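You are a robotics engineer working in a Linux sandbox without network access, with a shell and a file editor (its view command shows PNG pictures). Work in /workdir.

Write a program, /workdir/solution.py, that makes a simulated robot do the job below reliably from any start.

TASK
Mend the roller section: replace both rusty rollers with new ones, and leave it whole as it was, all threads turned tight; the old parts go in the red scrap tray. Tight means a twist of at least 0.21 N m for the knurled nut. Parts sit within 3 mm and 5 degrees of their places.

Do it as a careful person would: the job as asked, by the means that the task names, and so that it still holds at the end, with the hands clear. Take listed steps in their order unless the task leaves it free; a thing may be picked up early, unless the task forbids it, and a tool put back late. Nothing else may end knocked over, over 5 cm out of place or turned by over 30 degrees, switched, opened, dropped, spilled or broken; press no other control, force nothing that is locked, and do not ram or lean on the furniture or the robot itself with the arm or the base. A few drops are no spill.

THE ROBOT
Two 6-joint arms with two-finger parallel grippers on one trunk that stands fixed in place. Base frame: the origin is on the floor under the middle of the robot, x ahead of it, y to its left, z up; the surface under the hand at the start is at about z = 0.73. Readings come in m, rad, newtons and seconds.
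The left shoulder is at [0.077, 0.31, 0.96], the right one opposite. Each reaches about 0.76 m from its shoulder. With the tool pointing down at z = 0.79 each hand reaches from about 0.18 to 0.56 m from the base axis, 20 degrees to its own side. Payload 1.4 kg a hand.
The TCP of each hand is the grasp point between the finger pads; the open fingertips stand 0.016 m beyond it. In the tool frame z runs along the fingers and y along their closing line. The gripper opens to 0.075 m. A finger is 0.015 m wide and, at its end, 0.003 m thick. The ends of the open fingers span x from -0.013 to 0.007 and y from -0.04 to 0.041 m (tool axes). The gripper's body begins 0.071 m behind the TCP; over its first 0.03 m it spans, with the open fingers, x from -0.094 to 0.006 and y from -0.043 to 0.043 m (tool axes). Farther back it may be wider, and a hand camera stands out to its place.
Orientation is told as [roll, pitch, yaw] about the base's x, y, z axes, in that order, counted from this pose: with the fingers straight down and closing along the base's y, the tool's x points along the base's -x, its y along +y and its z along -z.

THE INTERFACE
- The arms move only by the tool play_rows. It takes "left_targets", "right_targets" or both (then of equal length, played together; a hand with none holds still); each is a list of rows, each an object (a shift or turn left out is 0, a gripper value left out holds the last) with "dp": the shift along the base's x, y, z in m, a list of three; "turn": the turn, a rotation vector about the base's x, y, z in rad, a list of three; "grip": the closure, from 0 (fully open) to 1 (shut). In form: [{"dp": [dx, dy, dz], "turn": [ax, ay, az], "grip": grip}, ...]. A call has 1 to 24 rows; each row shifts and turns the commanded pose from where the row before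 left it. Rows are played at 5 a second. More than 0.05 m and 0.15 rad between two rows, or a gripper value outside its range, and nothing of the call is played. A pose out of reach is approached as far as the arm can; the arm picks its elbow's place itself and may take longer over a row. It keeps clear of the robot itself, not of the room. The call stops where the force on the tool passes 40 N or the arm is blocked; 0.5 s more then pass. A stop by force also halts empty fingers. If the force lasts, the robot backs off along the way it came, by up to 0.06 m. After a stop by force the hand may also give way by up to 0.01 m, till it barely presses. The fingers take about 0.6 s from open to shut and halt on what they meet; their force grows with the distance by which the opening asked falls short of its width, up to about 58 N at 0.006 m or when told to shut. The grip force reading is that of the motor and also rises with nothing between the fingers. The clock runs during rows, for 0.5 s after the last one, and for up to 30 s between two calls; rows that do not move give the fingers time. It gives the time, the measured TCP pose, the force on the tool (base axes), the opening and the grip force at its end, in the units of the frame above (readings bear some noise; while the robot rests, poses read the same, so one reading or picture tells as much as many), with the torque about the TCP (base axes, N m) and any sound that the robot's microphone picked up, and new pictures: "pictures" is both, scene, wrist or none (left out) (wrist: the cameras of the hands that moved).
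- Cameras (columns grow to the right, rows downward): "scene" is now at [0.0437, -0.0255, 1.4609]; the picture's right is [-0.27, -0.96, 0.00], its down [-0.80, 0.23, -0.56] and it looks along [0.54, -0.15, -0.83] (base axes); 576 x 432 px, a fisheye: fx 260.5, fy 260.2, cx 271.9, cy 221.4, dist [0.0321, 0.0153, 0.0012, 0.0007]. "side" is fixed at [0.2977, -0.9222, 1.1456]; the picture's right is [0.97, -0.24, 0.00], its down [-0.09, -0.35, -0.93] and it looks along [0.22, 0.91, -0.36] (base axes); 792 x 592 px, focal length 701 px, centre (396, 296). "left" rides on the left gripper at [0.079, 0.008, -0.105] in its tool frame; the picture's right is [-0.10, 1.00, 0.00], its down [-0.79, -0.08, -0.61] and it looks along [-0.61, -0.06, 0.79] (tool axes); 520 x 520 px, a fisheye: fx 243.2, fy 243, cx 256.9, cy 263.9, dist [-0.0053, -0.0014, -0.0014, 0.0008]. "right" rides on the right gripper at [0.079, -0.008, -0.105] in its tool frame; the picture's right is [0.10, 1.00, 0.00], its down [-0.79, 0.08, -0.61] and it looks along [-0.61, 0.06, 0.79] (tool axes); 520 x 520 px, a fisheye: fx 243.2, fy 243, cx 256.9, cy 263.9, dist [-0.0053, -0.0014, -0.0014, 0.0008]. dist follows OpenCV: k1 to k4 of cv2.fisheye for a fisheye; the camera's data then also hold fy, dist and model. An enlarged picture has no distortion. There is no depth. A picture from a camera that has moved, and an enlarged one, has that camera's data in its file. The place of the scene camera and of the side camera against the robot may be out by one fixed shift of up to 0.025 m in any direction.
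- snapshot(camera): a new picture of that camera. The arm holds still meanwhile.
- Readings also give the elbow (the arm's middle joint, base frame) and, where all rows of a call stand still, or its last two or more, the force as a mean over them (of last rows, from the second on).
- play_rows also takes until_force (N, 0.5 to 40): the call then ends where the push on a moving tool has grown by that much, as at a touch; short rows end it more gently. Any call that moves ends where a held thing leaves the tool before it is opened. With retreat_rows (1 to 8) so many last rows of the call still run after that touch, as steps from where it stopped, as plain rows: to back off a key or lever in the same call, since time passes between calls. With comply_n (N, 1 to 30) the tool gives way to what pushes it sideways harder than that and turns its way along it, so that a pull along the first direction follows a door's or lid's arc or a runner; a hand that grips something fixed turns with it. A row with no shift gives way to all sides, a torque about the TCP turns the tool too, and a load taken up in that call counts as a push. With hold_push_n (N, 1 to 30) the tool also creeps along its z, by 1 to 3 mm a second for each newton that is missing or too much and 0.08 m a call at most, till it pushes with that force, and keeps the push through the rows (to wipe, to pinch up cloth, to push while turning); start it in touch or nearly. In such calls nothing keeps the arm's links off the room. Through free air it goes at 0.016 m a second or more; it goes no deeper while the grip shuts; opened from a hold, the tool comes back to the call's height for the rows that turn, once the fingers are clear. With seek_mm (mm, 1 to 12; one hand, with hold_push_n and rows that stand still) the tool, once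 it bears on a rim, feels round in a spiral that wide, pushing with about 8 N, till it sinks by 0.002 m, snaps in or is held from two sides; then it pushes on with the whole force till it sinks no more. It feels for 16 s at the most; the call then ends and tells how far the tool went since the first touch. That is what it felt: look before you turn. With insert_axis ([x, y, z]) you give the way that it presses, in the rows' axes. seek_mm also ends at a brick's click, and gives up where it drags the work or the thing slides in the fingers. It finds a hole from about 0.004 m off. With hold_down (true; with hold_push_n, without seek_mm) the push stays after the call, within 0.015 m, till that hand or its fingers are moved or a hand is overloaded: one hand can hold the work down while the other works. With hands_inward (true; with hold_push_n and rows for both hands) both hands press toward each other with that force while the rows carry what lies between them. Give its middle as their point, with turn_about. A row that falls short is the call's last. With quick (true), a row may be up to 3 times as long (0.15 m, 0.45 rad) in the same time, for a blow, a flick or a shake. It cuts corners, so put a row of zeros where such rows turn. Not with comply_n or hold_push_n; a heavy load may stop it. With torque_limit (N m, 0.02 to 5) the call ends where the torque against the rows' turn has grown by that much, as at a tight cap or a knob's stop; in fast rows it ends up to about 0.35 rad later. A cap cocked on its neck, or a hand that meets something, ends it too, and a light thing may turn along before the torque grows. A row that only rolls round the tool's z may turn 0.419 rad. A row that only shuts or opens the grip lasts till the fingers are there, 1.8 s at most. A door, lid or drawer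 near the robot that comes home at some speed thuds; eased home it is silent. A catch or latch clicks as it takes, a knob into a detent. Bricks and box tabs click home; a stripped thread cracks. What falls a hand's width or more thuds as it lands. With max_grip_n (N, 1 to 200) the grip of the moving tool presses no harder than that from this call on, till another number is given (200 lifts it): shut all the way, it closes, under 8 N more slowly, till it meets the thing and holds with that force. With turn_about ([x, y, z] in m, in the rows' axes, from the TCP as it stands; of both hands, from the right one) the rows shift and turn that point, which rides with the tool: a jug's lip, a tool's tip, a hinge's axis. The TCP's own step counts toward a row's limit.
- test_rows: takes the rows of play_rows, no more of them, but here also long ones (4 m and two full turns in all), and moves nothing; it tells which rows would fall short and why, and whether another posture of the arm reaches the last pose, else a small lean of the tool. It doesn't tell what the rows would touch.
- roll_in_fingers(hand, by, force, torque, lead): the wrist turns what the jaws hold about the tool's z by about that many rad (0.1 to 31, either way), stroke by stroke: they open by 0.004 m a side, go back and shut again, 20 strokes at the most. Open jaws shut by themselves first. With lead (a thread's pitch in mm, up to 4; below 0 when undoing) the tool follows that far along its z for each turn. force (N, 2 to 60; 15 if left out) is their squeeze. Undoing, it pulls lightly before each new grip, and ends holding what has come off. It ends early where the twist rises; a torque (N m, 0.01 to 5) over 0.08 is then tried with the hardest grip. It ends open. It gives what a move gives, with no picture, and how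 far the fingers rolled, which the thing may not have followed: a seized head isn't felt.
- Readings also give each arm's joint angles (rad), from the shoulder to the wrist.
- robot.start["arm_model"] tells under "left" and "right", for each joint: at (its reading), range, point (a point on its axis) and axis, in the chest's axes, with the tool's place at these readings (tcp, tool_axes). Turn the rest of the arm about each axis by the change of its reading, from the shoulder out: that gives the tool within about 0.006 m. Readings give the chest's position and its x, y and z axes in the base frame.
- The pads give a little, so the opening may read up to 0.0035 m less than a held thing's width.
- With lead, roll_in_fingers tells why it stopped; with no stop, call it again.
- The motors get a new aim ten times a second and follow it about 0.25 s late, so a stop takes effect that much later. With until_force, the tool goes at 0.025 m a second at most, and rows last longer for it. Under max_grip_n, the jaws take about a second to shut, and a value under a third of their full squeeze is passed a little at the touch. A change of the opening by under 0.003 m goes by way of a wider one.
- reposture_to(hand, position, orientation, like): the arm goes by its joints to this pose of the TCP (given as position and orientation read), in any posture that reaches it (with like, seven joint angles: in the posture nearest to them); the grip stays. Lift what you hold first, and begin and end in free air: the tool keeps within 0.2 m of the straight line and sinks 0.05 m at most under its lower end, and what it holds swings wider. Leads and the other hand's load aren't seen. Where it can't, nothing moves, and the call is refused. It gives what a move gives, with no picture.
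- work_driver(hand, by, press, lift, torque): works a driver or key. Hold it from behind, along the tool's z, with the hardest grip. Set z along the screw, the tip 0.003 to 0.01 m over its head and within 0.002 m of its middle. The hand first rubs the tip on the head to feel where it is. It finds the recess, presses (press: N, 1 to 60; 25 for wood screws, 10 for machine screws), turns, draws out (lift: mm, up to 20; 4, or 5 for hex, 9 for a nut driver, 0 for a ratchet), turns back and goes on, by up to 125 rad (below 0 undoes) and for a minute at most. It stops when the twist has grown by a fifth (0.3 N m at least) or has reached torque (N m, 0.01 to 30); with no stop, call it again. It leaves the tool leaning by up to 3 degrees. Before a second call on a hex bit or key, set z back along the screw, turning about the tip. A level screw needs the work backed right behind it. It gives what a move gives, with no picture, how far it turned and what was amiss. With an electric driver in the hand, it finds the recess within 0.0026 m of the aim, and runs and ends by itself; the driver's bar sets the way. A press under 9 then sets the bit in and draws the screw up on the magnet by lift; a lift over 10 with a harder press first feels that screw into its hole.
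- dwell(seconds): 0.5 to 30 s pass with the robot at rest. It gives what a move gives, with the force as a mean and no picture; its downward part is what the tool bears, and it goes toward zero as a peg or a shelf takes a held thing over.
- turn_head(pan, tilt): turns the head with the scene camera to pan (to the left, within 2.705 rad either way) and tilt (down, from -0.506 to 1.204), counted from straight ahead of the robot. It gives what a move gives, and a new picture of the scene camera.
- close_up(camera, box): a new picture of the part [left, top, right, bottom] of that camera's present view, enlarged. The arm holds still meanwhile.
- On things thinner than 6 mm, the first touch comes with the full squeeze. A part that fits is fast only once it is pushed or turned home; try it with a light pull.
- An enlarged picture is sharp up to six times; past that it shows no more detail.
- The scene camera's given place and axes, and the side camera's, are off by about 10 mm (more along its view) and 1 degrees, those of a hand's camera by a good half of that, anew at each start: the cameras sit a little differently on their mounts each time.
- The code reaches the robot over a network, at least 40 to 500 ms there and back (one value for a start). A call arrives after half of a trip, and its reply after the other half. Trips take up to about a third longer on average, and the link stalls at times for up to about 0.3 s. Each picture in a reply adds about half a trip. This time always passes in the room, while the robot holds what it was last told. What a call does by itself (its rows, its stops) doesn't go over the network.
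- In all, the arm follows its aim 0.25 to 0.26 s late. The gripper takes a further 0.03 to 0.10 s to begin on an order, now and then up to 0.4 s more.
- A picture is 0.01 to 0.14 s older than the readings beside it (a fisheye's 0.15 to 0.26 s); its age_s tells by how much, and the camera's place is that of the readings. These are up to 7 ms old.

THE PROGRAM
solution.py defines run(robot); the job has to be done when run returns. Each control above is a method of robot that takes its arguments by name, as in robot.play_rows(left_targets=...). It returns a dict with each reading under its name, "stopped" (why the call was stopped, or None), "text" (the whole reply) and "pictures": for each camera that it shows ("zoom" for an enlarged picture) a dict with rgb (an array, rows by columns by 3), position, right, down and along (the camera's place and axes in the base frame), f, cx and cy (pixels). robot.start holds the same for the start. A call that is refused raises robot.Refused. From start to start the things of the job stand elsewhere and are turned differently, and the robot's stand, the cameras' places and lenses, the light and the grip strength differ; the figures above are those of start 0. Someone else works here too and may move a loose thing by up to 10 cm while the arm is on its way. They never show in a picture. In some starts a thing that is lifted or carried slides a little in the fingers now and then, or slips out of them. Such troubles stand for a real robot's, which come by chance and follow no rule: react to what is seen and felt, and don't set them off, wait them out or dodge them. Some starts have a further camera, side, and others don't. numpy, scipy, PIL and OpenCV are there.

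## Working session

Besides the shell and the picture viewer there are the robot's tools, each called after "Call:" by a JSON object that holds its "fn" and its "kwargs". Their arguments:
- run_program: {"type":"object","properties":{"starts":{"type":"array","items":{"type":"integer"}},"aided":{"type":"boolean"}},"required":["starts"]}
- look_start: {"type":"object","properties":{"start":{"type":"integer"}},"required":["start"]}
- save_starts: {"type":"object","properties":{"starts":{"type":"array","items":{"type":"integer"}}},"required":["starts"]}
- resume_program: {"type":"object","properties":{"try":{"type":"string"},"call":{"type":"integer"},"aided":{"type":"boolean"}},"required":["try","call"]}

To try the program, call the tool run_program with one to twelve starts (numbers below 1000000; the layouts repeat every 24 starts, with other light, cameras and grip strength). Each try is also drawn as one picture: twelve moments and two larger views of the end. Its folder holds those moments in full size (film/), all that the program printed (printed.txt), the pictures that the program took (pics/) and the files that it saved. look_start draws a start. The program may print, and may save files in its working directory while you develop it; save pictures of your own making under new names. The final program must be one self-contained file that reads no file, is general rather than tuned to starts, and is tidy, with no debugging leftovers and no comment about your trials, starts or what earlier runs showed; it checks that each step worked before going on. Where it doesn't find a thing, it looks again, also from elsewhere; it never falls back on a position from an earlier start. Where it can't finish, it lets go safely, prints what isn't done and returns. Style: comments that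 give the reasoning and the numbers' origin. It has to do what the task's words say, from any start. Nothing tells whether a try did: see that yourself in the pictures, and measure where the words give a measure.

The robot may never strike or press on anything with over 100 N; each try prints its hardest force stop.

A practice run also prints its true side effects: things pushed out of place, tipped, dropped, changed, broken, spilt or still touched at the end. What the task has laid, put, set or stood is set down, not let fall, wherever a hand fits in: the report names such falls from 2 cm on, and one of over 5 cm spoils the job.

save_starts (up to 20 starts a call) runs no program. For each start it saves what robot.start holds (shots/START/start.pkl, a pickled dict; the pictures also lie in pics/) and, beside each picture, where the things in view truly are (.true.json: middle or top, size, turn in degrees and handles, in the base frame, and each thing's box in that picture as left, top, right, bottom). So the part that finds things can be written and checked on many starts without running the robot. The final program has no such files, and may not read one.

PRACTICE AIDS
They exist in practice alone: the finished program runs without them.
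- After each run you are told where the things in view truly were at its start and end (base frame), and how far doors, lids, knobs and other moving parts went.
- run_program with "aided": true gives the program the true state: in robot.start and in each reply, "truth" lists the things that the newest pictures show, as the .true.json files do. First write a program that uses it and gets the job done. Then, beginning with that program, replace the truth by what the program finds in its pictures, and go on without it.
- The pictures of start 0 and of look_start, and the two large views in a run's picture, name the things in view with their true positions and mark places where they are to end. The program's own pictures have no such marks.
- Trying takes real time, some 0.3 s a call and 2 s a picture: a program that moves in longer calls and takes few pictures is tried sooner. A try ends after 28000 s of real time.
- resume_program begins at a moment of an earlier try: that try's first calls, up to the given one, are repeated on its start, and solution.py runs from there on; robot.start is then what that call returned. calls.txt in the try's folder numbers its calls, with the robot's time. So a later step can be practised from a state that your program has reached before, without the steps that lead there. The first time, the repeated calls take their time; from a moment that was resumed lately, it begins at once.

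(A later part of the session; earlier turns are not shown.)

```bash
cd /workdir; wc -l src/*; cat src/p60_job.py
```

```text
     7 src/p00_head.py
   237 src/p10_geom.py
    95 src/p15_parts.py
    54 src/p17_grip.py
   184 src/p20_fit.py
   241 src/p25_find.py
    57 src/p30_kin.py
   316 src/p40_arm.py
   205 src/p50_plan.py
   100 src/p55_nut.py
   264 src/p58_bench.py
   460 src/p60_job.py
  2220 total


def feel_in(arm, goal):
    """Takes the held part past the ledges over its seat by touch, since the pictures may mislead by more than its
    play. It dabs where the seat most likely is; each dab that is stopped rules out the places around it. Returns
    the goal as corrected."""
    thing, level = arm.held, rot(Z * heading(goal[:3, 0]))
    if thing.kind is BAR:
        # It is the lower end of the hole that has to meet the stud, also if the bar is rolled.
        goal = pose(BAR_HEIGHT / 2 * (goal[:3, 2] - Z)) @ goal
    # Where the seat may truly be: along the part, which is the way that the camera looks, across it, and turned.
    seats = np.random.default_rng(0).standard_t(5, (1500, 3)) * (0.002, 0.0009, 0.005)
    belief, drift, guided = np.ones(len(seats)), np.zeros(3), np.zeros(3, bool)

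    def at(offset, height):
        return moved(goal, np.r_[level @ (*offset[:2], height), 0, 0, offset[2]])

    def landing(reach):
        arm.rest()
        off = between(goal, thing.T)
        return np.r_[off[:3] @ level[:, :2], off[5]], off[2] + reach * abs(thing.T[2, 0])

    for ledge, reach, play, push in thing.kind.grip.ledges:
        nearness = np.exp(-0.5 * (((seats[:400, None] - seats) / np.minimum(play, (0.002, 0.002, 0.006))) ** 2).sum(2))
        top, margin = ledge, 0.005 if push else 0.003
        for count in range(10 if guided.any() else 24):
            aim = seats[(nearness @ belief).argmax()]
            over, under = (at(aim - drift, ledge + height) @ inv(arm.grasp) for height in (0.002, -0.007))
            arm.follow(arm.run_up(arm.cal.angles(over)) + arm.line(over, under, 0.015), 1, free=False)
            landed, height = landing(reach)
            if push and height > top - margin:
                # An outstretched arm is so soft that the dab itself presses with hardly a newton.
                arm.follow([arm.cal.angles(under)], 3, free=False, push=push)
                height = landing(reach)[1]
            fits = np.exp(-np.linalg.norm((seats - landed) / play, axis=1) ** 4)
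            if height < top - margin:
                belief *= fits + 0.01
                break
            # A dab that is stopped also tells the ledge's height better than a picture, and where the arm drifts.
            belief *= 1 - 0.9 * fits
            top = np.clip(height, top, ledge + 0.003)
            drift += ~guided * (landed - aim) / min(count + 1.4, 3)
        else:
            raise Setback(f"the {thing.kind.name} did not find its seat")
        # From here on this ledge guides the part, in the directions in which it leaves little play.
        guided = np.array(play) < 0.005
        seats[:, guided] = np.average(seats, 0, belief)[guided]
    return at(np.average(seats, 0, belief) - drift, 0)


def work_loose(arm):
    """Draws a bar off its stud and pins, on which it binds if the hand leans across it. The aim rises by 1 mm a
    row while it shakes the bar to and fro, and leads it a little the way that the fingers point."""
    start, across = arm.tool, unit(np.cross(Z, arm.held.T[:3, 0]))
    shifts = [min(0.001 * row, 0.05) * Z + (0.02 * start[:3, 2] @ across + 0.006 * (-1) ** (row // 2)) * across
              for row in range(64)]
    for stage in np.split(np.array(shifts), 4):
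        if arm.tool[2, 3] - start[2, 3] < STUD_TOP - RAIL_TOP + 0.004:
            arm.follow([arm.cal.angles(pose(shift) @ start) for shift in stage], 1, free=False)


STAGES = FIND, UNSCREW, OPEN, SCRAP, FIT, CLOSE, TIGHTEN, CLEAR = (
    "finding the parts", "taking the nuts off", "taking the bars off", "putting the rusty rollers in the tray",
    "fitting the new rollers", "putting the bars back", "screwing the nuts tight", "clearing the hands")


class Job(Bench):
    """The moves of the repair. Each step starts from what is known, so that it can be begun again at any point."""

    def attempt(self, step, *args):
        """Does a step, with new tries after setbacks."""
        for arm in self.arms:
            arm.aim, arm.shunned = None, []
        for self.setbacks in range(8):
            try:
                if self.setbacks:
                    self.recover()
                return step(*args)
            except (Setback, self.robot.Refused, np.linalg.LinAlgError) as setback:
                reason = str(setback)
        raise GiveUp(reason)

    def recover(self):
        """Brings the working hand into free air, with its load if it still has it."""
        for arm in self.out:
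            aim, arm.aim = arm.aim, None
            if aim is not None:
                arm.shunned.append(aim)
            arm.rest()
            start = arm.tool[:3, 3]
            at_work = aim is not None and np.linalg.norm(start - aim[:3, 3]) < 0.045
            if arm.held and arm.width < arm.held.kind.grip.size / 2:
                self.write_off(arm)
            if arm.held and at_work:
                above = raised(aim, arm.held.kind.grip.lift)
                with contextlib.suppress(Setback):
                    arm.glide(above, 0.03, free=False)
                arm.rest()
                if arm.tool[2, 3] < min(start[2] + 0.01, above[2, 3] - 0.025):
                    # What keeps the load from rising also bears it.
                    self.write_off(arm)
            arm.squeeze = FULL_SQUEEZE
            if arm.held:
                arm.set_width(0.0)
            elif arm.reply[arm.name + "_gripper_force"] > 5:
                arm.set_width(min(arm.width + 0.018, FULL_OPENING))
            if at_work and not arm.held:
                arm.glide(aim @ BACK, 0.04, free=False)
            if arm.tool[2, 3] < TABLE_Z + 0.12:
                above = lifted(arm, arm.q, 0.05)
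                arm.follow(route(arm, above, arm.width, []) + arm.run_up(above))

    def write_off(self, arm):
        arm.held.lost = True
        arm.carry(None)

    def holder(self, thing):
        return next((arm for arm in self.arms if arm.held is thing), None)

    def reach(self, arm, thing, T):
        """Puts the open fingers around a thing at the tool pose T, which follows the thing if that is a little off.
        False if something has been moved by more, so that the way has to be planned anew."""
        grip, before, arm.aim = thing.kind.grip, thing.T, T
        self.go(arm, T @ BACK, grip.opening)
        view = self.look(arm)
        changed = self.changes(view, T[:3, 3], thing)
        if not thing.seated or thing.kind is NUT:
            self.locate(view, thing)
        if changed or miss(before, thing.T, grip.span) > 0.006:
            return False
        T = thing.T @ inv(before) @ T
        arm.settle(T @ BACK, 0.004, 0.03)
        arm.glide(T, 0.04)
        if miss(arm.tool, T, 0.03) < 0.013:
            arm.settle(T, 0.002, 0.03)
        if miss(arm.tool, T, 0.03) > 0.005:
            raise Setback(f"the fingers did not get around the {thing.kind.name}")
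        return True

    def seize(self, arm, thing):
        """Grips a thing and lifts it clear; one that sticks is let be."""
        grip, start, was = thing.kind.grip, arm.tool, (thing.T, thing.seated)
        arm.press(self.squeeze_for(thing))
        if not grip.fits(arm.width):
            raise Setback(f"the fingers did not close on the {thing.kind.name}")
        arm.carry(thing)
        thing.seated, above = False, raised(arm.tool, grip.lift)
        on_stud = thing.kind is BAR and np.linalg.norm(thing.T[:2, 3] - thing.home[:2, 3]) < 0.008
        if on_stud and (self.setbacks or abs(start[2, 1]) > 0.11):
            work_loose(arm)
        arm.glide(above, 0.03, free=False)
        arm.rest()
        if thing.T[2, 3] - was[0][2, 3] < 0.35 * grip.lift:
            arm.glide(start, 0.03, free=False)
            self.let_go(arm, grip)
            thing.T, thing.seated = was
            raise Setback(f"the {thing.kind.name} sticks")
        if arm.squeeze < FULL_SQUEEZE:
            arm.press(FULL_SQUEEZE)
        self.check_grasp(arm)
        # A bar is 2 mm higher than wide, and the pads give by less than 1 mm on it.
        thing.tipped = thing.kind is BAR and arm.width > grip.size + 0.0007

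    def in_section(self, thing, T):
        return clearance(T[None], thing.kind.grip.balls, [self.frame])[0] < 0.004

    def on_mat(self, thing):
        return thing.T[2, 3] < TABLE_Z + thing.kind.rest + 0.008

    def squeeze_for(self, thing):
        return FULL_SQUEEZE

    def lower(self, arm, goals, costs):
        """Sets the held thing down at the best of some poses. False if none is in reach, and None if something
        there has been moved. A place where it doesn't go down is kept free from then on."""
        thing, grip = arm.held, arm.held.kind.grip
        # Fingertips that only just touch the table do no harm, so the poses are tried 3 mm higher.
        cost = strain(arm, raised(goals, 0.003) @ inv(arm.grasp), grip, self.bodies(thing), costs)
        if not np.isfinite(cost.min()):
            return False
        goal = goals[cost.argmin()]
        above, arm.aim = raised(goal, grip.lift), goal @ inv(arm.grasp)
        self.go(arm, above @ inv(arm.grasp))
        if self.changes(self.check_grasp(arm), goal[:3, 3], thing):
            return None
        if self.in_section(thing, goal):
            goal = feel_in(arm, goal)
        else:
            arm.settle(above @ inv(arm.grasp), 0.003, grip.span)
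        arm.glide(raised(goal, -0.002) @ inv(arm.grasp), 0.025, free=False, rest=1)
        arm.glide(raised(goal, -0.002) @ inv(arm.grasp), 0.025, free=False, push=3.0)
        arm.rest()
        off = thing.T[:3, 3] - goal[:3, 3]
        if off[2] > 0.004 and thing.kind is BAR and self.in_section(thing, goal) and np.hypot(*off[:2]) < 0.006:
            self.jiggle(arm, raised(goal, 0.007) @ inv(arm.grasp))
        elif off[2] > 0.005:
            self.reserved[object()] = thing.at(goal)
            raise Setback(f"the {thing.kind.name} did not go down into its place")
        return True

    def jiggle(self, arm, T):
        """Loosens the fingers from a bar that is on its stud but has caught on the pins, and nudges it to and fro
        around the tool pose T. So it stands upright and slides over them by its own weight."""
        arm.cal.load = 0.0
        arm.set_width(BAR_GRIP.size + 0.006)
        for side in (0, 1, -1, 1, -1, 0):
            arm.glide(T @ pose(0.008 * side * Y), 0.02, rest=1, free=False)

    def let_go(self, arm, grip):
        thing, arm.squeeze = arm.held, FULL_SQUEEZE
        arm.carry(None)
        if thing.tipped and abs(thing.T[2, 1]) > 0.7:
            thing.tipped, thing.lost = False, True
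        thing.T = squared(thing.T, unit(np.cross(Z, thing.T[:3, 0])))
        arm.set_width(grip.opening)
        arm.glide(arm.tool @ BACK, 0.06)

    def places(self, thing, step=0.015, turn=15):
        """Free places on the mat for a thing; near ones are the cheaper."""
        kept_free = [body for owner, body in self.reserved.items() if owner is not thing]
        poses, costs = spots(thing, self.mat, self.bodies(thing) + kept_free, step, turn)
        costs += 5 * np.linalg.norm(poses[:, :3, 3] - thing.T[:3, 3], axis=1)
        costs += 20 * np.maximum(0, np.min([np.linalg.norm(poses[:, :2, 3] - arm.chain.base[:2], axis=1)
                                            for arm in self.arms], 0) - 0.45)
        costs += 0.5 * (1 - poses[:, :3, 0] @ thing.T[:3, 0])
        kept = np.argsort(costs)[:300]
        return poses[kept], costs[kept]

    def rake(self, thing):
        """Draws a thing into the open that lies too close to another for the fingers to get around it. They press
        on it with three times a bar's weight, so that it slides or rolls along."""
        options = [(*raking(arm, thing, self.bodies(thing)), arm) for arm in self.arms]
        cost, start, end, arm = min(options, key=lambda option: option[0])
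        if np.isfinite(cost):
            self.go(arm, start @ BACK, 0.0)
            self.look(arm)
            arm.settle(start @ BACK, 0.003, 0.03)
            arm.glide(start, 0.04)
            thing.lost = True
            for T in (start, end):
                arm.glide(T, 0.025, free=False, push=8.0)
            arm.glide(raised(arm.tool, 0.05), 0.05, free=False)

    def plan(self, thing, goals, costs):
        """The arm and the tool pose to take a thing with, and where that arm is to put it: at the goals if one arm
        can do it all, else at a stop from which either can take it on."""
        grip, obstacles = thing.kind.grip, self.bodies(thing)
        thing.T = raised(thing.T, max(0, rest_height(thing.kind, thing.T, self.beneath(thing)) - thing.T[2, 3]))
        options = []
        for arm in self.arms:
            cost, tools = best_holds(arm, grip, thing.T[None], [0], goals, obstacles)
            cost += costs + (arm not in self.out)
            options.append((cost.min(), arm, tools[cost.argmin()], goals, costs))
        # A way that strains the arm badly is worse than a second pick, which counts as 6.
        if min(option[0] for option in options) > 12:
            stops, onward = self.places(thing, 0.04, 30)
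            empty = self.empty_seats(thing) if grip is ROLLER_GRIP else []
            stops, onward = np.array([*stops, *empty]), np.r_[onward, np.zeros(len(empty))]
            onward += 6 + np.min([best_holds(arm, grip, goals, costs, stops, obstacles)[0] for arm in self.arms], 0)
            for arm in self.arms:
                cost, tools = best_holds(arm, grip, thing.T[None], [0], stops, obstacles)
                options.append(((cost + onward).min(), arm, tools[(cost + onward).argmin()], stops, onward))
        best = min(options, key=lambda option: option[0])
        if not np.isfinite(best[0]):
            if self.on_mat(thing) and clearance(thing.T[None], grip.balls, self.bodies(thing, ROOM))[0] < 0.03:
                self.rake(thing)
            raise Setback(f"no way was found to move the {thing.kind.name}")
        return best[1:]

    def move(self, thing, choose_goals, done):
        """Takes a thing toward the poses that `choose_goals` gives with their costs, until it is seen to be `done`."""
        grip, stuck = thing.kind.grip, self.setbacks % 3 == 0 < self.setbacks and self.holder(thing)
        for _ in range(10):
            self.search(thing)
            arm, tipped = self.holder(thing), thing.tipped
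            if arm is None and done(thing):
                return
            stops, costs = goals, _ = choose_goals(thing)
            if arm is None:
                arm, T, stops, costs = self.plan(thing, goals, costs)
                if not self.reach(arm, thing, T):
                    continue
                self.seize(arm, thing)
                if thing.tipped != tipped:
                    continue
            # After three setbacks, a thing still in the hand is put on the mat, to be taken with another hold.
            down = (arm is not stuck) and self.lower(arm, *variants(grip, stops, costs))
            stuck = None
            if down is False:
                down = self.lower(arm, *variants(grip, *self.places(thing, 0.03, 30)))
            if down is False:
                raise Setback(f"the {thing.kind.name} can't be set down as it is held")
            if down:
                self.let_go(arm, grip)
                if not thing.lost:
                    self.locate(self.look(arm), thing)
        raise Setback(f"the {thing.kind.name} did not get to its place")

    def reserve(self, bars):
        """Keeps places free for both bars, lest the first one or a nut is parked where it leaves no room."""
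        options = []
        for bar in bars:
            poses, costs = self.places(bar)
            others = self.bodies(bar, *self.all_of(NUT))
            costs += np.min([best_holds(arm, BAR_GRIP, bar.T[None], [0], poses, others)[0] for arm in self.arms], 0)
            options.append((poses, np.minimum(costs, 99)))
        (firsts, first_costs), (seconds, second_costs) = options
        gaps = np.array([clearance(seconds, BAR_GRIP.balls, [bars[0].at(T)], 0.06) for T in firsts])
        total = first_costs[:, None] + second_costs + np.where(gaps > 0.02, (0.025 / gaps.clip(0.02)) ** 2, 99)
        i, j = np.unravel_index(total.argmin(), total.shape)
        self.reserved = {bars[0]: bars[0].at(firsts[i]), bars[1]: bars[1].at(seconds[j])}

    def park(self, thing):
        """Lays a part on the mat, clear of the section."""
        self.move(thing, self.places, lambda thing: self.on_mat(thing) and not self.in_section(thing, thing.T))
        self.reserved.pop(thing, None)

    def scrap(self, roller):
        tray, olds = self.all_of(TRAY)[0], self.all_of(OLD_ROLLER)

        def inside(thing):
            """Both ends of the axle are within the walls and under their rim."""
            return np.all(np.abs(apply(inv(tray.T) @ thing.T, (-0.1 * X, 0.1 * X))) < (0.121, 0.076, 0.04))

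        def goals(thing):
            poses, costs = tray_places(self.arms, tray, self.bodies(thing), not any(map(inside, olds)))
            if not len(poses):
                raise Setback("there is no room in the tray")
            return poses, costs

        if self.holder(roller) is None:
            self.search(tray)
            self.locate(self.look_at(tray.T[:3, 3], self.varied((0.0, 0.6, -0.6))[0]), tray)
        self.move(roller, goals, inside)

    def seat(self, part):
        """Puts a part in its place in the section and makes sure that it sits there."""
        def goals(thing):
            if not thing.tipped:
                return thing.home[None], np.zeros(1)
            # A bar on its side is let go just over the mat, rolled so far past 45 degrees that it comes down upright.
            poses, costs = (each[:100] for each in self.places(thing, 0.03, 30))
            return np.vstack([raised(poses, 0.013) @ turned(X * roll) for roll in (-1.15, 1.15)]), np.tile(costs, 2)

        self.move(part, goals, lambda thing: misfit(thing) < 1)
        part.seated = True
        if part.kind is BAR:
            part.T = part.home

    def wrench(self, nut):
        options = [(*turning(arm, nut.home[:3, 3], self.bodies(nut)), arm) for arm in self.arms]
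        merit, grasp, window, arm = max(options, key=lambda option: option[0] + (option[3] in self.out))
        if grasp is None:
            raise GiveUp("a nut is out of reach")
        return Wrench(arm, nut, grasp, window)

    def wrench_on(self, nut):
        """A hand around a nut that is on its stud."""
        wrench = self.wrench(nut)
        if not self.reach(wrench.arm, nut, wrench.nut_at(wrench.middle, wrench.turns) @ wrench.grasp):
            raise Setback("the nut is not as it was")
        wrench.gauge()
        return wrench

    def take_off(self, nut):
        self.search(nut)
        if nut.seated:
            wrench = self.wrench_on(nut)
            wrench.undo()
            self.check_grasp(wrench.arm)
        self.park(nut)

    def put_on(self, nut):
        """Brings a nut to its stud and starts it on the thread."""
        wrench = self.wrench(nut)
        arm = wrench.arm
        if self.holder(nut) is None:
            cost = strain(arm, nut.T @ NUT_GRIP.alike @ wrench.grasp, NUT_GRIP, self.bodies(nut))
            nut.T = nut.T @ NUT_GRIP.alike[cost.argmin()]
            if not self.reach(arm, nut, nut.T @ wrench.grasp):
                raise Setback("the nut has been moved")
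            self.seize(arm, nut)
        starts = np.array([wrench.nut_at(a, THREAD_TURNS) for a in np.linspace(wrench.middle, wrench.last, 4)])
        if not self.lower(arm, starts, 0.1 * np.arange(4)):
            raise Setback("the nut can't be brought over its stud")
        self.check_grasp(arm)
        off = nut.T[:3, 3] - starts[0, :3, 3]
        if off[2] > 0.003 or abs(off @ arm.tool[:3, 1]) > 0.003:
            raise Setback("the nut did not slip over its stud")
        arm.carry(None)
        # The stud now holds the nut, so where that is felt to be is surer than any picture.
        nut.seated, wrench.turns, wrench.centre[:2] = True, THREAD_TURNS, nut.T[:2, 3]
        return wrench

    def screw_on(self, nut):
        self.search(nut)
        wrench = self.wrench_on(nut) if nut.seated else self.put_on(nut)
        wrench.do_up()
        wrench.swing(wrench.middle)
        wrench.arm.glide(wrench.arm.tool @ BACK, 0.06)
        self.locate(self.look(wrench.arm), nut)
        if misfit(nut) > 0.8:
            self.wrench_on(nut).undo()
            raise Setback("the nut jammed above its seat")

    def put_down(self, arm):
        """Lowers the hand until its load stands on something, and lets go."""
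        while arm.held:
            before = arm.tool
            with contextlib.suppress(Setback):
                arm.glide(raised(before, -0.012), 0.025, free=False)
            if before[2, 3] - arm.tool[2, 3] < 0.004:
                self.let_go(arm, arm.held.kind.grip)

    def abandon(self):
        """Sets down what a hand still holds, on the mat or else right under it, and takes the hands away."""
        steps = [step for arm in self.arms if arm.held for step in ((self.park, arm.held), (self.put_down, arm))]
        for step in steps + [(self.stow, arm) for arm in self.arms]:
            with contextlib.suppress(GiveUp):
                self.attempt(*step)

    def steps(self):
        """The repair as (stage, step, arguments); the parts are known after the first step."""
        yield FIND, self.survey
        for arm in sorted(self.arms, key=lambda arm: -np.linalg.norm(self.frame.T[:3, 3] - arm.chain.base)):
            yield FIND, self.calibrate, arm
        for thing in self.spares + self.all_of(TRAY):
            yield FIND, self.search, thing
        nuts, bars, olds = (self.all_of(kind) for kind in (NUT, BAR, OLD_ROLLER))
        yield FIND, self.reserve, bars
        for nut in nuts:
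            yield UNSCREW, self.take_off, nut
        for bar in bars:
            yield OPEN, self.park, bar
        for old in olds:
            yield SCRAP, self.scrap, old
        if self.spares[0].home is None:
            # The seats are in the order of v, so the spares' ways don't cross.
            self.spares.sort(key=lambda spare: apply(inv(self.frame.T), spare.T[:3, 3])[1])
        for spare, old in zip(self.spares, olds):
            spare.home = old.home
            yield FIT, self.seat, spare
        for bar in bars[::-1]:
            yield CLOSE, self.seat, bar
        for nut in nuts[::-1]:
            yield TIGHTEN, self.screw_on, nut
        for arm in self.arms:
            yield CLEAR, self.stow, arm


def run(robot):
    job = Job(robot)
    for stage, *step in job.steps():
        try:
            job.attempt(*step)
        except GiveUp as reason:
            job.abandon()
            print(f"Stopped: {reason}. Not done: {', '.join(STAGES[STAGES.index(stage):])}.")
            return
    print("Both rusty rollers are replaced and in the scrap tray, and both nuts are tight.")
```

```bash
cd /workdir; cat src/p50_plan.py; cat src/p15_parts.py
```

```text
# The empty hand comes and goes along its own axis over this length, from where its camera sees the thing well.
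BACK = pose((0, 0, -0.05))


def raised(T, height):
    return pose(height * Z) @ T


def squared(T, across):
    """The pose T, turned the least that lays its y axis along a line."""
    turn = np.cross(T[:3, 1], across) * np.sign(T[:3, 1] @ across)
    return moved(T, np.r_[0, 0, 0, turn / np.sinc(np.arcsin(min(np.linalg.norm(turn), 1)) / np.pi)])


def reach_cost(arm, *ways):
    """How near the joints come to their ends in any of these like arrays of tool poses; infinite if too near."""
    room = np.min([arm.chain.room(arm.cal.postures(way.reshape(-1, 4, 4))) for way in ways], 0)
    # The margin leaves room for the dead bands and for a change of the calibration.
    return np.where(room.min(1) > 0.05, 3 * np.exp(-room / 0.15).sum(1), np.inf).reshape(ways[0].shape[:-2])


def crowding(widths, obstacles, *ways):
    """How near the hand comes to the obstacles, at any of some openings, in any of these like arrays of tool poses."""
    balls = np.unique(np.vstack([hand_balls(width) for width in widths]), axis=0)
    gap = np.min([clearance(way.reshape(-1, 4, 4), balls, obstacles) for way in ways], 0)
    return np.where(gap > 0.001, (0.003 / np.maximum(gap, 0.001)) ** 2, np.inf).reshape(ways[0].shape[:-2])


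def strain(arm, poses, grip, obstacles, cost=0.0, batch=900):
    """Adds to `cost` how awkward each tool pose is, with the ways into it and out of it. In each row of poses the
    most promising are tried against the obstacles, a batch at a time, only until one of them is clear. Poses
    like one in which the hand has failed before cost more, so that a new try goes another way."""
    for T in arm.shunned:
        cost = cost + 2.5 * np.exp(-(((poses - T) * (2, 2, 2, 50)) ** 2).sum((-2, -1)))
    slant = np.arccos(np.clip(-poses[..., 2, 2], -1, 1))
    cost = cost + slant ** 2 + reach_cost(arm, poses, raised(poses, grip.lift), poses @ BACK)
    rank = np.argsort(np.argsort(cost, -1), -1) // batch
    total = np.full(cost.shape, np.inf)
    for turn in range(8):
        tried = np.isfinite(cost) & (rank == turn) & np.isinf(total.min(-1, keepdims=True))
        some = poses[tried]
        total[tried] = cost[tried] + crowding(grip.widths, obstacles, some, raised(some, grip.lift), some @ BACK)
    return total


def best_holds(arm, grip, here, costs, there, obstacles):
    """For each pose `there`, the cost of the best hold that serves it and one of the poses `here`, which have
    their own `costs`, and the tool's pose at the latter."""
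    here, costs = variants(grip, here, costs)
    poses = here @ grip.holds[:, None]
    travel = 0.1 * np.abs(arm.cal.postures(poses.reshape(-1, 4, 4)) - arm.q).sum(1).reshape(poses.shape[:2])
    cost = strain(arm, poses, grip, obstacles, grip.costs[:, None] + costs + travel, 14)
    poses, cost = poses[np.arange(len(poses)), cost.argmin(1)], cost.min(1)
    kept = np.argsort(cost)[:max(8, 100000 // (len(there) * len(grip.alike)))]
    far = (there[:, None, None] @ grip.alike[:, None] @ grip.holds[kept]).reshape(len(there), -1, 4, 4)
    cost = np.add.outer(grip.alike_costs, cost[kept]).ravel()
    total = strain(arm, far, grip, obstacles, cost, max(4, 1500 // len(there)))
    return total.min(1), poses[kept[total.argmin(1) % len(kept)]]


def variants(grip, poses, costs):
    """All the poses that come to the same as these, with their costs."""
    return (poses[:, None] @ grip.alike).reshape(-1, 4, 4), np.add.outer(costs, grip.alike_costs).ravel()


def misfit(part):
    """How far a part is from its home, as a share of the 3 mm and 5 degrees allowed."""
    if part.kind is BAR:
        # A picture is less sure of a bar's place than its pins are: it is home if both ends are down around them.
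        off = apply(part.T, (-PIN_V * X, PIN_V * X)) - apply(part.home, (-PIN_V * X, PIN_V * X))
        return np.abs(off @ part.home[:3, :3] / (0.006, 0.003, 0.005)).max()
    axis = 2 if part.kind is NUT else 0
    angle = np.arcsin(min(1, np.linalg.norm(np.cross(part.T[:3, axis], part.home[:3, axis]))))
    return max(np.linalg.norm(part.T[:3, 3] - part.home[:3, 3]) / 0.003, np.degrees(angle) / 5)


def apart(T, thing):
    """How far a thing's middle or its ends are from where the pose T would put them, either way round."""
    skew = np.linalg.norm(np.cross(T[:3, 0], thing.T[:3, 0])) * (thing.kind is not NUT)
    return np.linalg.norm(T[:3, 3] - thing.T[:3, 3]) + skew * thing.high[0]


def spots(thing, mat, obstacles, step, turn):
    """Poses in which a thing can lie on the free mat, `step` m and `turn` degrees apart, with a cost for each."""
    grip = thing.kind.grip
    every = max(1, round(step / mat.cell))
    places = mat.points[::every, ::every][mat.space[::every, ::every] > 0.02] + thing.kind.rest * Z
    turns = np.radians(np.arange(-90, 90, turn)) if grip.span > 0.05 else [0.0]
    poses = np.concatenate([np.tile(turned(Z * (heading(thing.T[:3, 0]) + a)), (len(places), 1, 1)) for a in turns])
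    poses[:, :3, 3] = np.tile(places, (len(turns), 1))
    centres = poses[:, None, :3, 3] + poses[:, None, :3, 0] * grip.balls[:, :1]
    room = (mat.room(centres) - grip.balls[:, 3]).min(1)
    poses, room = poses[room > 0.01], room[room > 0.01]
    room = np.minimum(room, clearance(poses, grip.balls, [b for b in obstacles if b is not ROOM], 0.06))
    poses, room = poses[room > 0.01], room[room > 0.01]
    return poses, (0.025 / room) ** 2


def tray_places(arms, tray, obstacles, first):
    """Poses for a roller on the tray's floor. For the `first`, the cost is that of the best place it leaves."""
    grip = ROLLER_GRIP
    poses = np.array([tray.T @ pose((x, y, 0.0235), rot(Z * yaw)) for x in (-0.013, 0, 0.013)
                      for y in np.linspace(-0.04, 0.04, 7) for yaw in (-0.15, 0, 0.15)])
    poses = poses[clearance(raised(poses, 0.004), grip.balls, obstacles) > 0.003]
    costs = 0.01 / clearance(raised(poses, 0.015), grip.balls, obstacles)
    if first:
        tools = (poses[:, None, None] @ grip.alike[:, None] @ grip.holds).reshape(len(poses), -1, 4, 4)
        cost = np.min([strain(arm, tools, grip, obstacles, np.tile(grip.costs, len(grip.alike)), 25) for arm in arms], 0)
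        place, _ = able = np.nonzero(np.isfinite(cost))
        for i, T in enumerate(poses):
            there = [Thing(OLD_ROLLER, T)]
            apart = (clearance(poses, grip.balls, there) > 0.008)[place]
            left = cost[able][apart] + crowding([grip.opening + 0.004], there, tools[able][apart])
            costs[i] += min(left.min(initial=np.inf), 30)
    return poses, costs - costs.min(initial=np.inf)


def raking(arm, thing, obstacles):
    """The best way for shut fingertips to sweep a thing sideways into the open: its cost, and the tool's first and
    last pose. They start as far behind its crest as there is room, so that they may hook it."""
    grip, starts, ends, costs = thing.kind.grip, [], [], []
    for yaw in heading(thing.T[:3, 0]) + np.array([0, np.pi]):
        T = pose(thing.T[:3, 3], rot(Z * yaw))
        room = clearance((T @ pose(0.03 * Y))[None], grip.balls, [b for b in obstacles if b is not ROOM], 0.06)[0]
        for back, lean, pitch, turn in itertools.product((0, 0.25, 0.5, 0.75), (0, 15, 30), (0, 25, 45), (0, 180)):
            crest = pose((0, -back * grip.size, thing.high[2])) @ turned(-X * np.radians(lean))
            starts.append(T @ crest @ hold(pitch, 0, 0, turn))
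            ends.append(pose(T[:3, 1] * (0.04 + back * grip.size)) @ starts[-1])
            costs.append((0.06 / room if room > 0.004 else np.inf) - 4 * back + lean / 30 + pitch / 45)
    ways = np.array(starts), np.array(ends), np.array(starts) @ BACK
    costs = costs + reach_cost(arm, *ways) + crowding([0.0], obstacles, *ways)
    return costs.min(), starts[costs.argmin()], ends[costs.argmin()]


def turning(arm, centre, obstacles):
    """The best way for this arm to turn a nut on its stud: a merit, the hold, and the run of headings (rad)."""
    headings = heading(centre - arm.chain.base) + np.radians(np.arange(-150, 151, 5))
    nuts = np.array([pose(centre, rot(Z * a)) for a in headings])
    best = -np.inf, None, None
    for grasp, cost in zip(NUT_GRIP.holds, NUT_GRIP.costs):
        ways = nuts @ grasp, raised(nuts @ grasp, 0.024)
        awkward = reach_cost(arm, *ways) + crowding(NUT_GRIP.widths, obstacles, *ways)
        for first, last in np.flatnonzero(np.diff(np.r_[0, awkward < 3.5, 0])).reshape(-1, 2):
            merit = min(last - first - 1, 36) / 8 - cost - 2 * np.median(awkward[first:last])
            if last - first > 8 and merit > best[0]:
                best = merit, grasp, (headings[first], headings[last - 1])
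    return best


def vantage(arm, point, swing, obstacles):
    """A tool pose from which the hand's camera looks at a point, turned by `swing` against the line from the
    shoulder; the nearest that is easy to reach."""
    toward = heading(point - arm.chain.base)
    poses, costs = [], []
    for back in np.arange(0, 0.5, 0.04):
        for height in (0.15, 0.19, 0.23):
            for lean in (0.0, 0.35):
                for share in (1.0, 0.5):
                    place = point * (1, 1, 0) - back * rot(Z * toward) @ X + (TABLE_Z + height) * Z
                    poses.append(pose(place, tool_axes(toward + share * swing, lean)))
                    # The camera looks 37 degrees ahead of the fingers; the best view lies just beyond them.
                    seen = unit(apply(inv(poses[-1] @ arm.cal.mount), point))
                    costs.append(6 * back + 8 * height + 2 * (1 - share) + 3 * np.sum((seen[:2] - (0, -0.1)) ** 2))
    poses = np.array(poses)
    cost = costs + reach_cost(arm, poses) + 100 * crowding([FULL_OPENING], obstacles, poses)
    return poses[cost.argmin()] if np.isfinite(cost.min()) else None


def lifted(arm, q, rise):
    """A posture with the tool higher up; an outstretched arm can only rise if it also draws back."""
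    T = arm.cal.tool(q)
    out = (T[:3, 3] - arm.chain.base) * (1, 1, 0)
    T[:3, 3] += rise * Z - unit(out) * np.clip(np.linalg.norm(out) - 0.38, 0, rise)
    return np.clip(arm.cal.postures(T[None])[0], *(arm.chain.limits + [[0.06], [-0.06]]))


def route(arm, goal, width, obstacles):
    """Postures, one for each row, that take the arm and its load to a posture: straight by its joints if that
    keeps clear of the obstacles, else over them."""
    balls = hand_balls(width)
    if arm.held:
        load = arm.held.kind.grip.balls
        balls = np.vstack([balls, np.column_stack([apply(arm.grasp, load[:, :3]), load[:, 3]])])

    # Someone may have put a loose thing anywhere on the table, so ways stay above the tallest of them.
    obstacles = obstacles and [*obstacles, Body(ROOM.solids[:1], pose(0.03 * Z))]
    best = -np.inf, None
    for rise in (0, 0.025, 0.05, 0.08, 0.12, 0.17):
        corners = [arm.q, lifted(arm, arm.q, rise), lifted(arm, goal, rise), goal] if rise else [arm.q, goal]
        postures = []
        for a, b in zip(corners, corners[1:]):
            # These steps keep the tool under about 0.2 m and 0.6 rad a second.
            count = 1 + int(np.max(np.abs(b - a) / (0.07, 0.07, 0.09, 0.11, 0.11, 0.12)))
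            postures += [a + (b - a) * (i + 1) / count for i in range(count)]
        poses = np.array([arm.tool] + [arm.cal.tool(q) for q in postures])
        gaps = clearance(poses, balls, obstacles)
        ends = [0.7 * gaps[i] + 0.3 * np.linalg.norm(poses[:, :3, 3] - poses[i, :3, 3], axis=1) for i in (0, -1)]
        spare = np.min((gaps - np.minimum(np.minimum(*ends), 0.022))[1:-1], initial=1)
        if spare > best[0]:
            best = spare, postures
        if spare >= 0:
            break
    return best[1]


# Sizes in m, measured in enlarged pictures of the hand cameras. The section's own axes are u along the rollers
# and away from the robot, v along the bars and z up from the table. A bar or roller lies along its own x.
TABLE_Z = 0.73
RAIL_U = 0.093
RAIL_TOP = 0.05
SLOT_V = (-0.105, -0.035, 0.035, 0.105)
AXLE_Z = 0.044
PIN_V = 0.145
PIN_TOP = 0.06
STUD_TOP = 0.08
BAR_HEIGHT = 0.018
KNOB_Z = 0.014
ROLLER_SEATS = [pose((0, v, AXLE_Z)) for v in SLOT_V]
BAR_SEATS = [pose((u, 0, RAIL_TOP + BAR_HEIGHT / 2), rot(Z * np.pi / 2)) for u in (-RAIL_U, RAIL_U)]
NUT_SEATS = [pose((u, 0, RAIL_TOP + BAR_HEIGHT + KNOB_Z)) for u in (-RAIL_U, RAIL_U)]


def frame_solids():
    """The rails' tops shine, while their upright faces mirror the table and show no edge against it."""
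    solids = [box((-0.085, 0.085), (side * 0.1215, side * 0.16), (0, 0.004), STEEL) for side in (-1, 1)]
    cuts = [-0.16] + [v + side * 0.007 for v in SLOT_V for side in (-1, 1)] + [0.16]
    for u in (-RAIL_U, RAIL_U):
        us = u - 0.008, u + 0.008
        solids.append(box(us, (-0.16, 0.16), (0, RAIL_TOP - 0.0003), MIRROR, False))
        solids += [box(us, vs, (RAIL_TOP - 0.0003, RAIL_TOP), STEEL) for vs in zip(cuts[::2], cuts[1::2])]
        solids.append(Drum((u, 0, RAIL_TOP), (u, 0, STUD_TOP), 0.004, MIRROR, False))
        solids += [Drum((u, v, RAIL_TOP), (u, v, PIN_TOP), 0.003, MIRROR, False) for v in (-PIN_V, PIN_V)]
    return solids


def bar_solids():
    top = BAR_HEIGHT / 2
    return [box((-0.16, 0.16), (-0.008, 0.008), (-top, top), YELLOW)] + [
        Drum((x, 0, top - 0.001), (x, 0, top + 0.0001), radius, HOLE)
        for x, radius in ((-PIN_V, 0.0033), (0, 0.005), (PIN_V, 0.0033))]


def nut_solids():
    """The nut's origin is the middle of its knob; a brass collar lies under that."""
    return [Drum(-0.007 * Z, 0.007 * Z, 0.015, DARK), Drum(0.007 * Z, 0.0071 * Z, 0.015, SHEEN, False),
            Drum(-KNOB_Z * Z, -0.007 * Z, 0.0075, MIRROR, False)]


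def roller_solids(rusty):
    return [Drum(-0.078 * X, 0.078 * X, 0.02, RUST if rusty else STEEL),
            Drum(-0.0825 * X, 0.0825 * X, 0.0195, DARK if rusty else BLUE), Drum(-0.1 * X, 0.1 * X, 0.005, STEEL)]


def tray_solids():
    walls = [box((side * 0.119, side * 0.123), (-0.078, 0.078), (0, 0.045), RED) for side in (-1, 1)]
    walls += [box((-0.123, 0.123), (side * 0.074, side * 0.078), (0, 0.045), RED) for side in (-1, 1)]
    return walls + [box((-0.123, 0.123), (-0.078, 0.078), (0, 0.003), RED, False)]


def cradle_solids():
    return [box((-0.07, 0.07), (-0.075, 0.075), (0, 0.018), DARK)]


def leaflet_solids():
    """An A3 sheet on a stand that leans back by 27 degrees; its origin is the middle of its front edge."""
    return [Block([(x, y, z) for x, z in ((0, 0), (0.135, 0.265), (0.19, 0)) for y in (-0.21, 0.21)], MIRROR, False)]


# A finger is a wedge with these cross sections in the tool frame: z, its two bounds in x, and its thickness.
FINGER = np.array([(0.016, -0.008, 0.0047, 0.0031), (-0.0135, -0.0293, 0.0063, 0.0071),
                   (-0.05, -0.0525, 0.0073, 0.0211)])
FULL_OPENING = 0.075
FULL_SQUEEZE = 200
ROOM = Body([box((-1, 2), (-2, 2), (TABLE_Z - 0.1, TABLE_Z), TABLE, False),
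             box((-0.1, 0.17), (-0.45, 0.45), (0.8, 0.91), DARK, False)], np.eye(4))


def hand_solids(width):
    solids = [box((-0.096, 0.008), (-0.045 - width / 4, 0.045 + width / 4), (-0.2, -0.064), HAND, False)]
    for side in (-1, 1):
        solids.append(box((-0.06, 0.008), (side * width / 2, side * (width / 2 + 0.025)), (-0.064, -0.0502), HAND, False))
        for pair in zip(FINGER, FINGER[1:]):
            solids.append(Block([(x, side * (width / 2 + y), z) for z, x0, x1, thick in pair
                                 for x in (x0, x1) for y in (0.0004, thick)], HAND))
    return solids


def hand_balls(width):
    """Balls that fill the fingers, the gripper's body, the wrist and the camera on its stalk. A finger counts as
    the whole wedge from its tip to its carriage, whose far corner is at x = -0.092, z = -0.068."""
    balls = []
    for z in (0.0145, 0.009, 0.002, -0.006, -0.015, -0.026, -0.038, -0.05, -0.062):
        x0, x1, r = -0.0085 + 0.99 * (z - 0.016), 0.005 - 0.03 * (z - 0.016), 0.00155 - 0.135 * (z - 0.016)
        balls += [(x, side * (width / 2 + r), z, r) for side in (-1, 1) for x in np.linspace(x0 + r, x1 - r, 4)]
    balls += [(x, y, -0.086, 0.017) for x in np.linspace(-0.079, -0.009, 3) for y in np.linspace(-0.036, 0.036, 3)]
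    balls += [(-0.044, 0, z, 0.045) for z in (-0.12, -0.17, -0.23)]
    balls += [(0.083, 0, -0.111, 0.021), (0.055, 0, -0.118, 0.012), (0.025, 0, -0.122, 0.012)]
    return np.array(balls)
```

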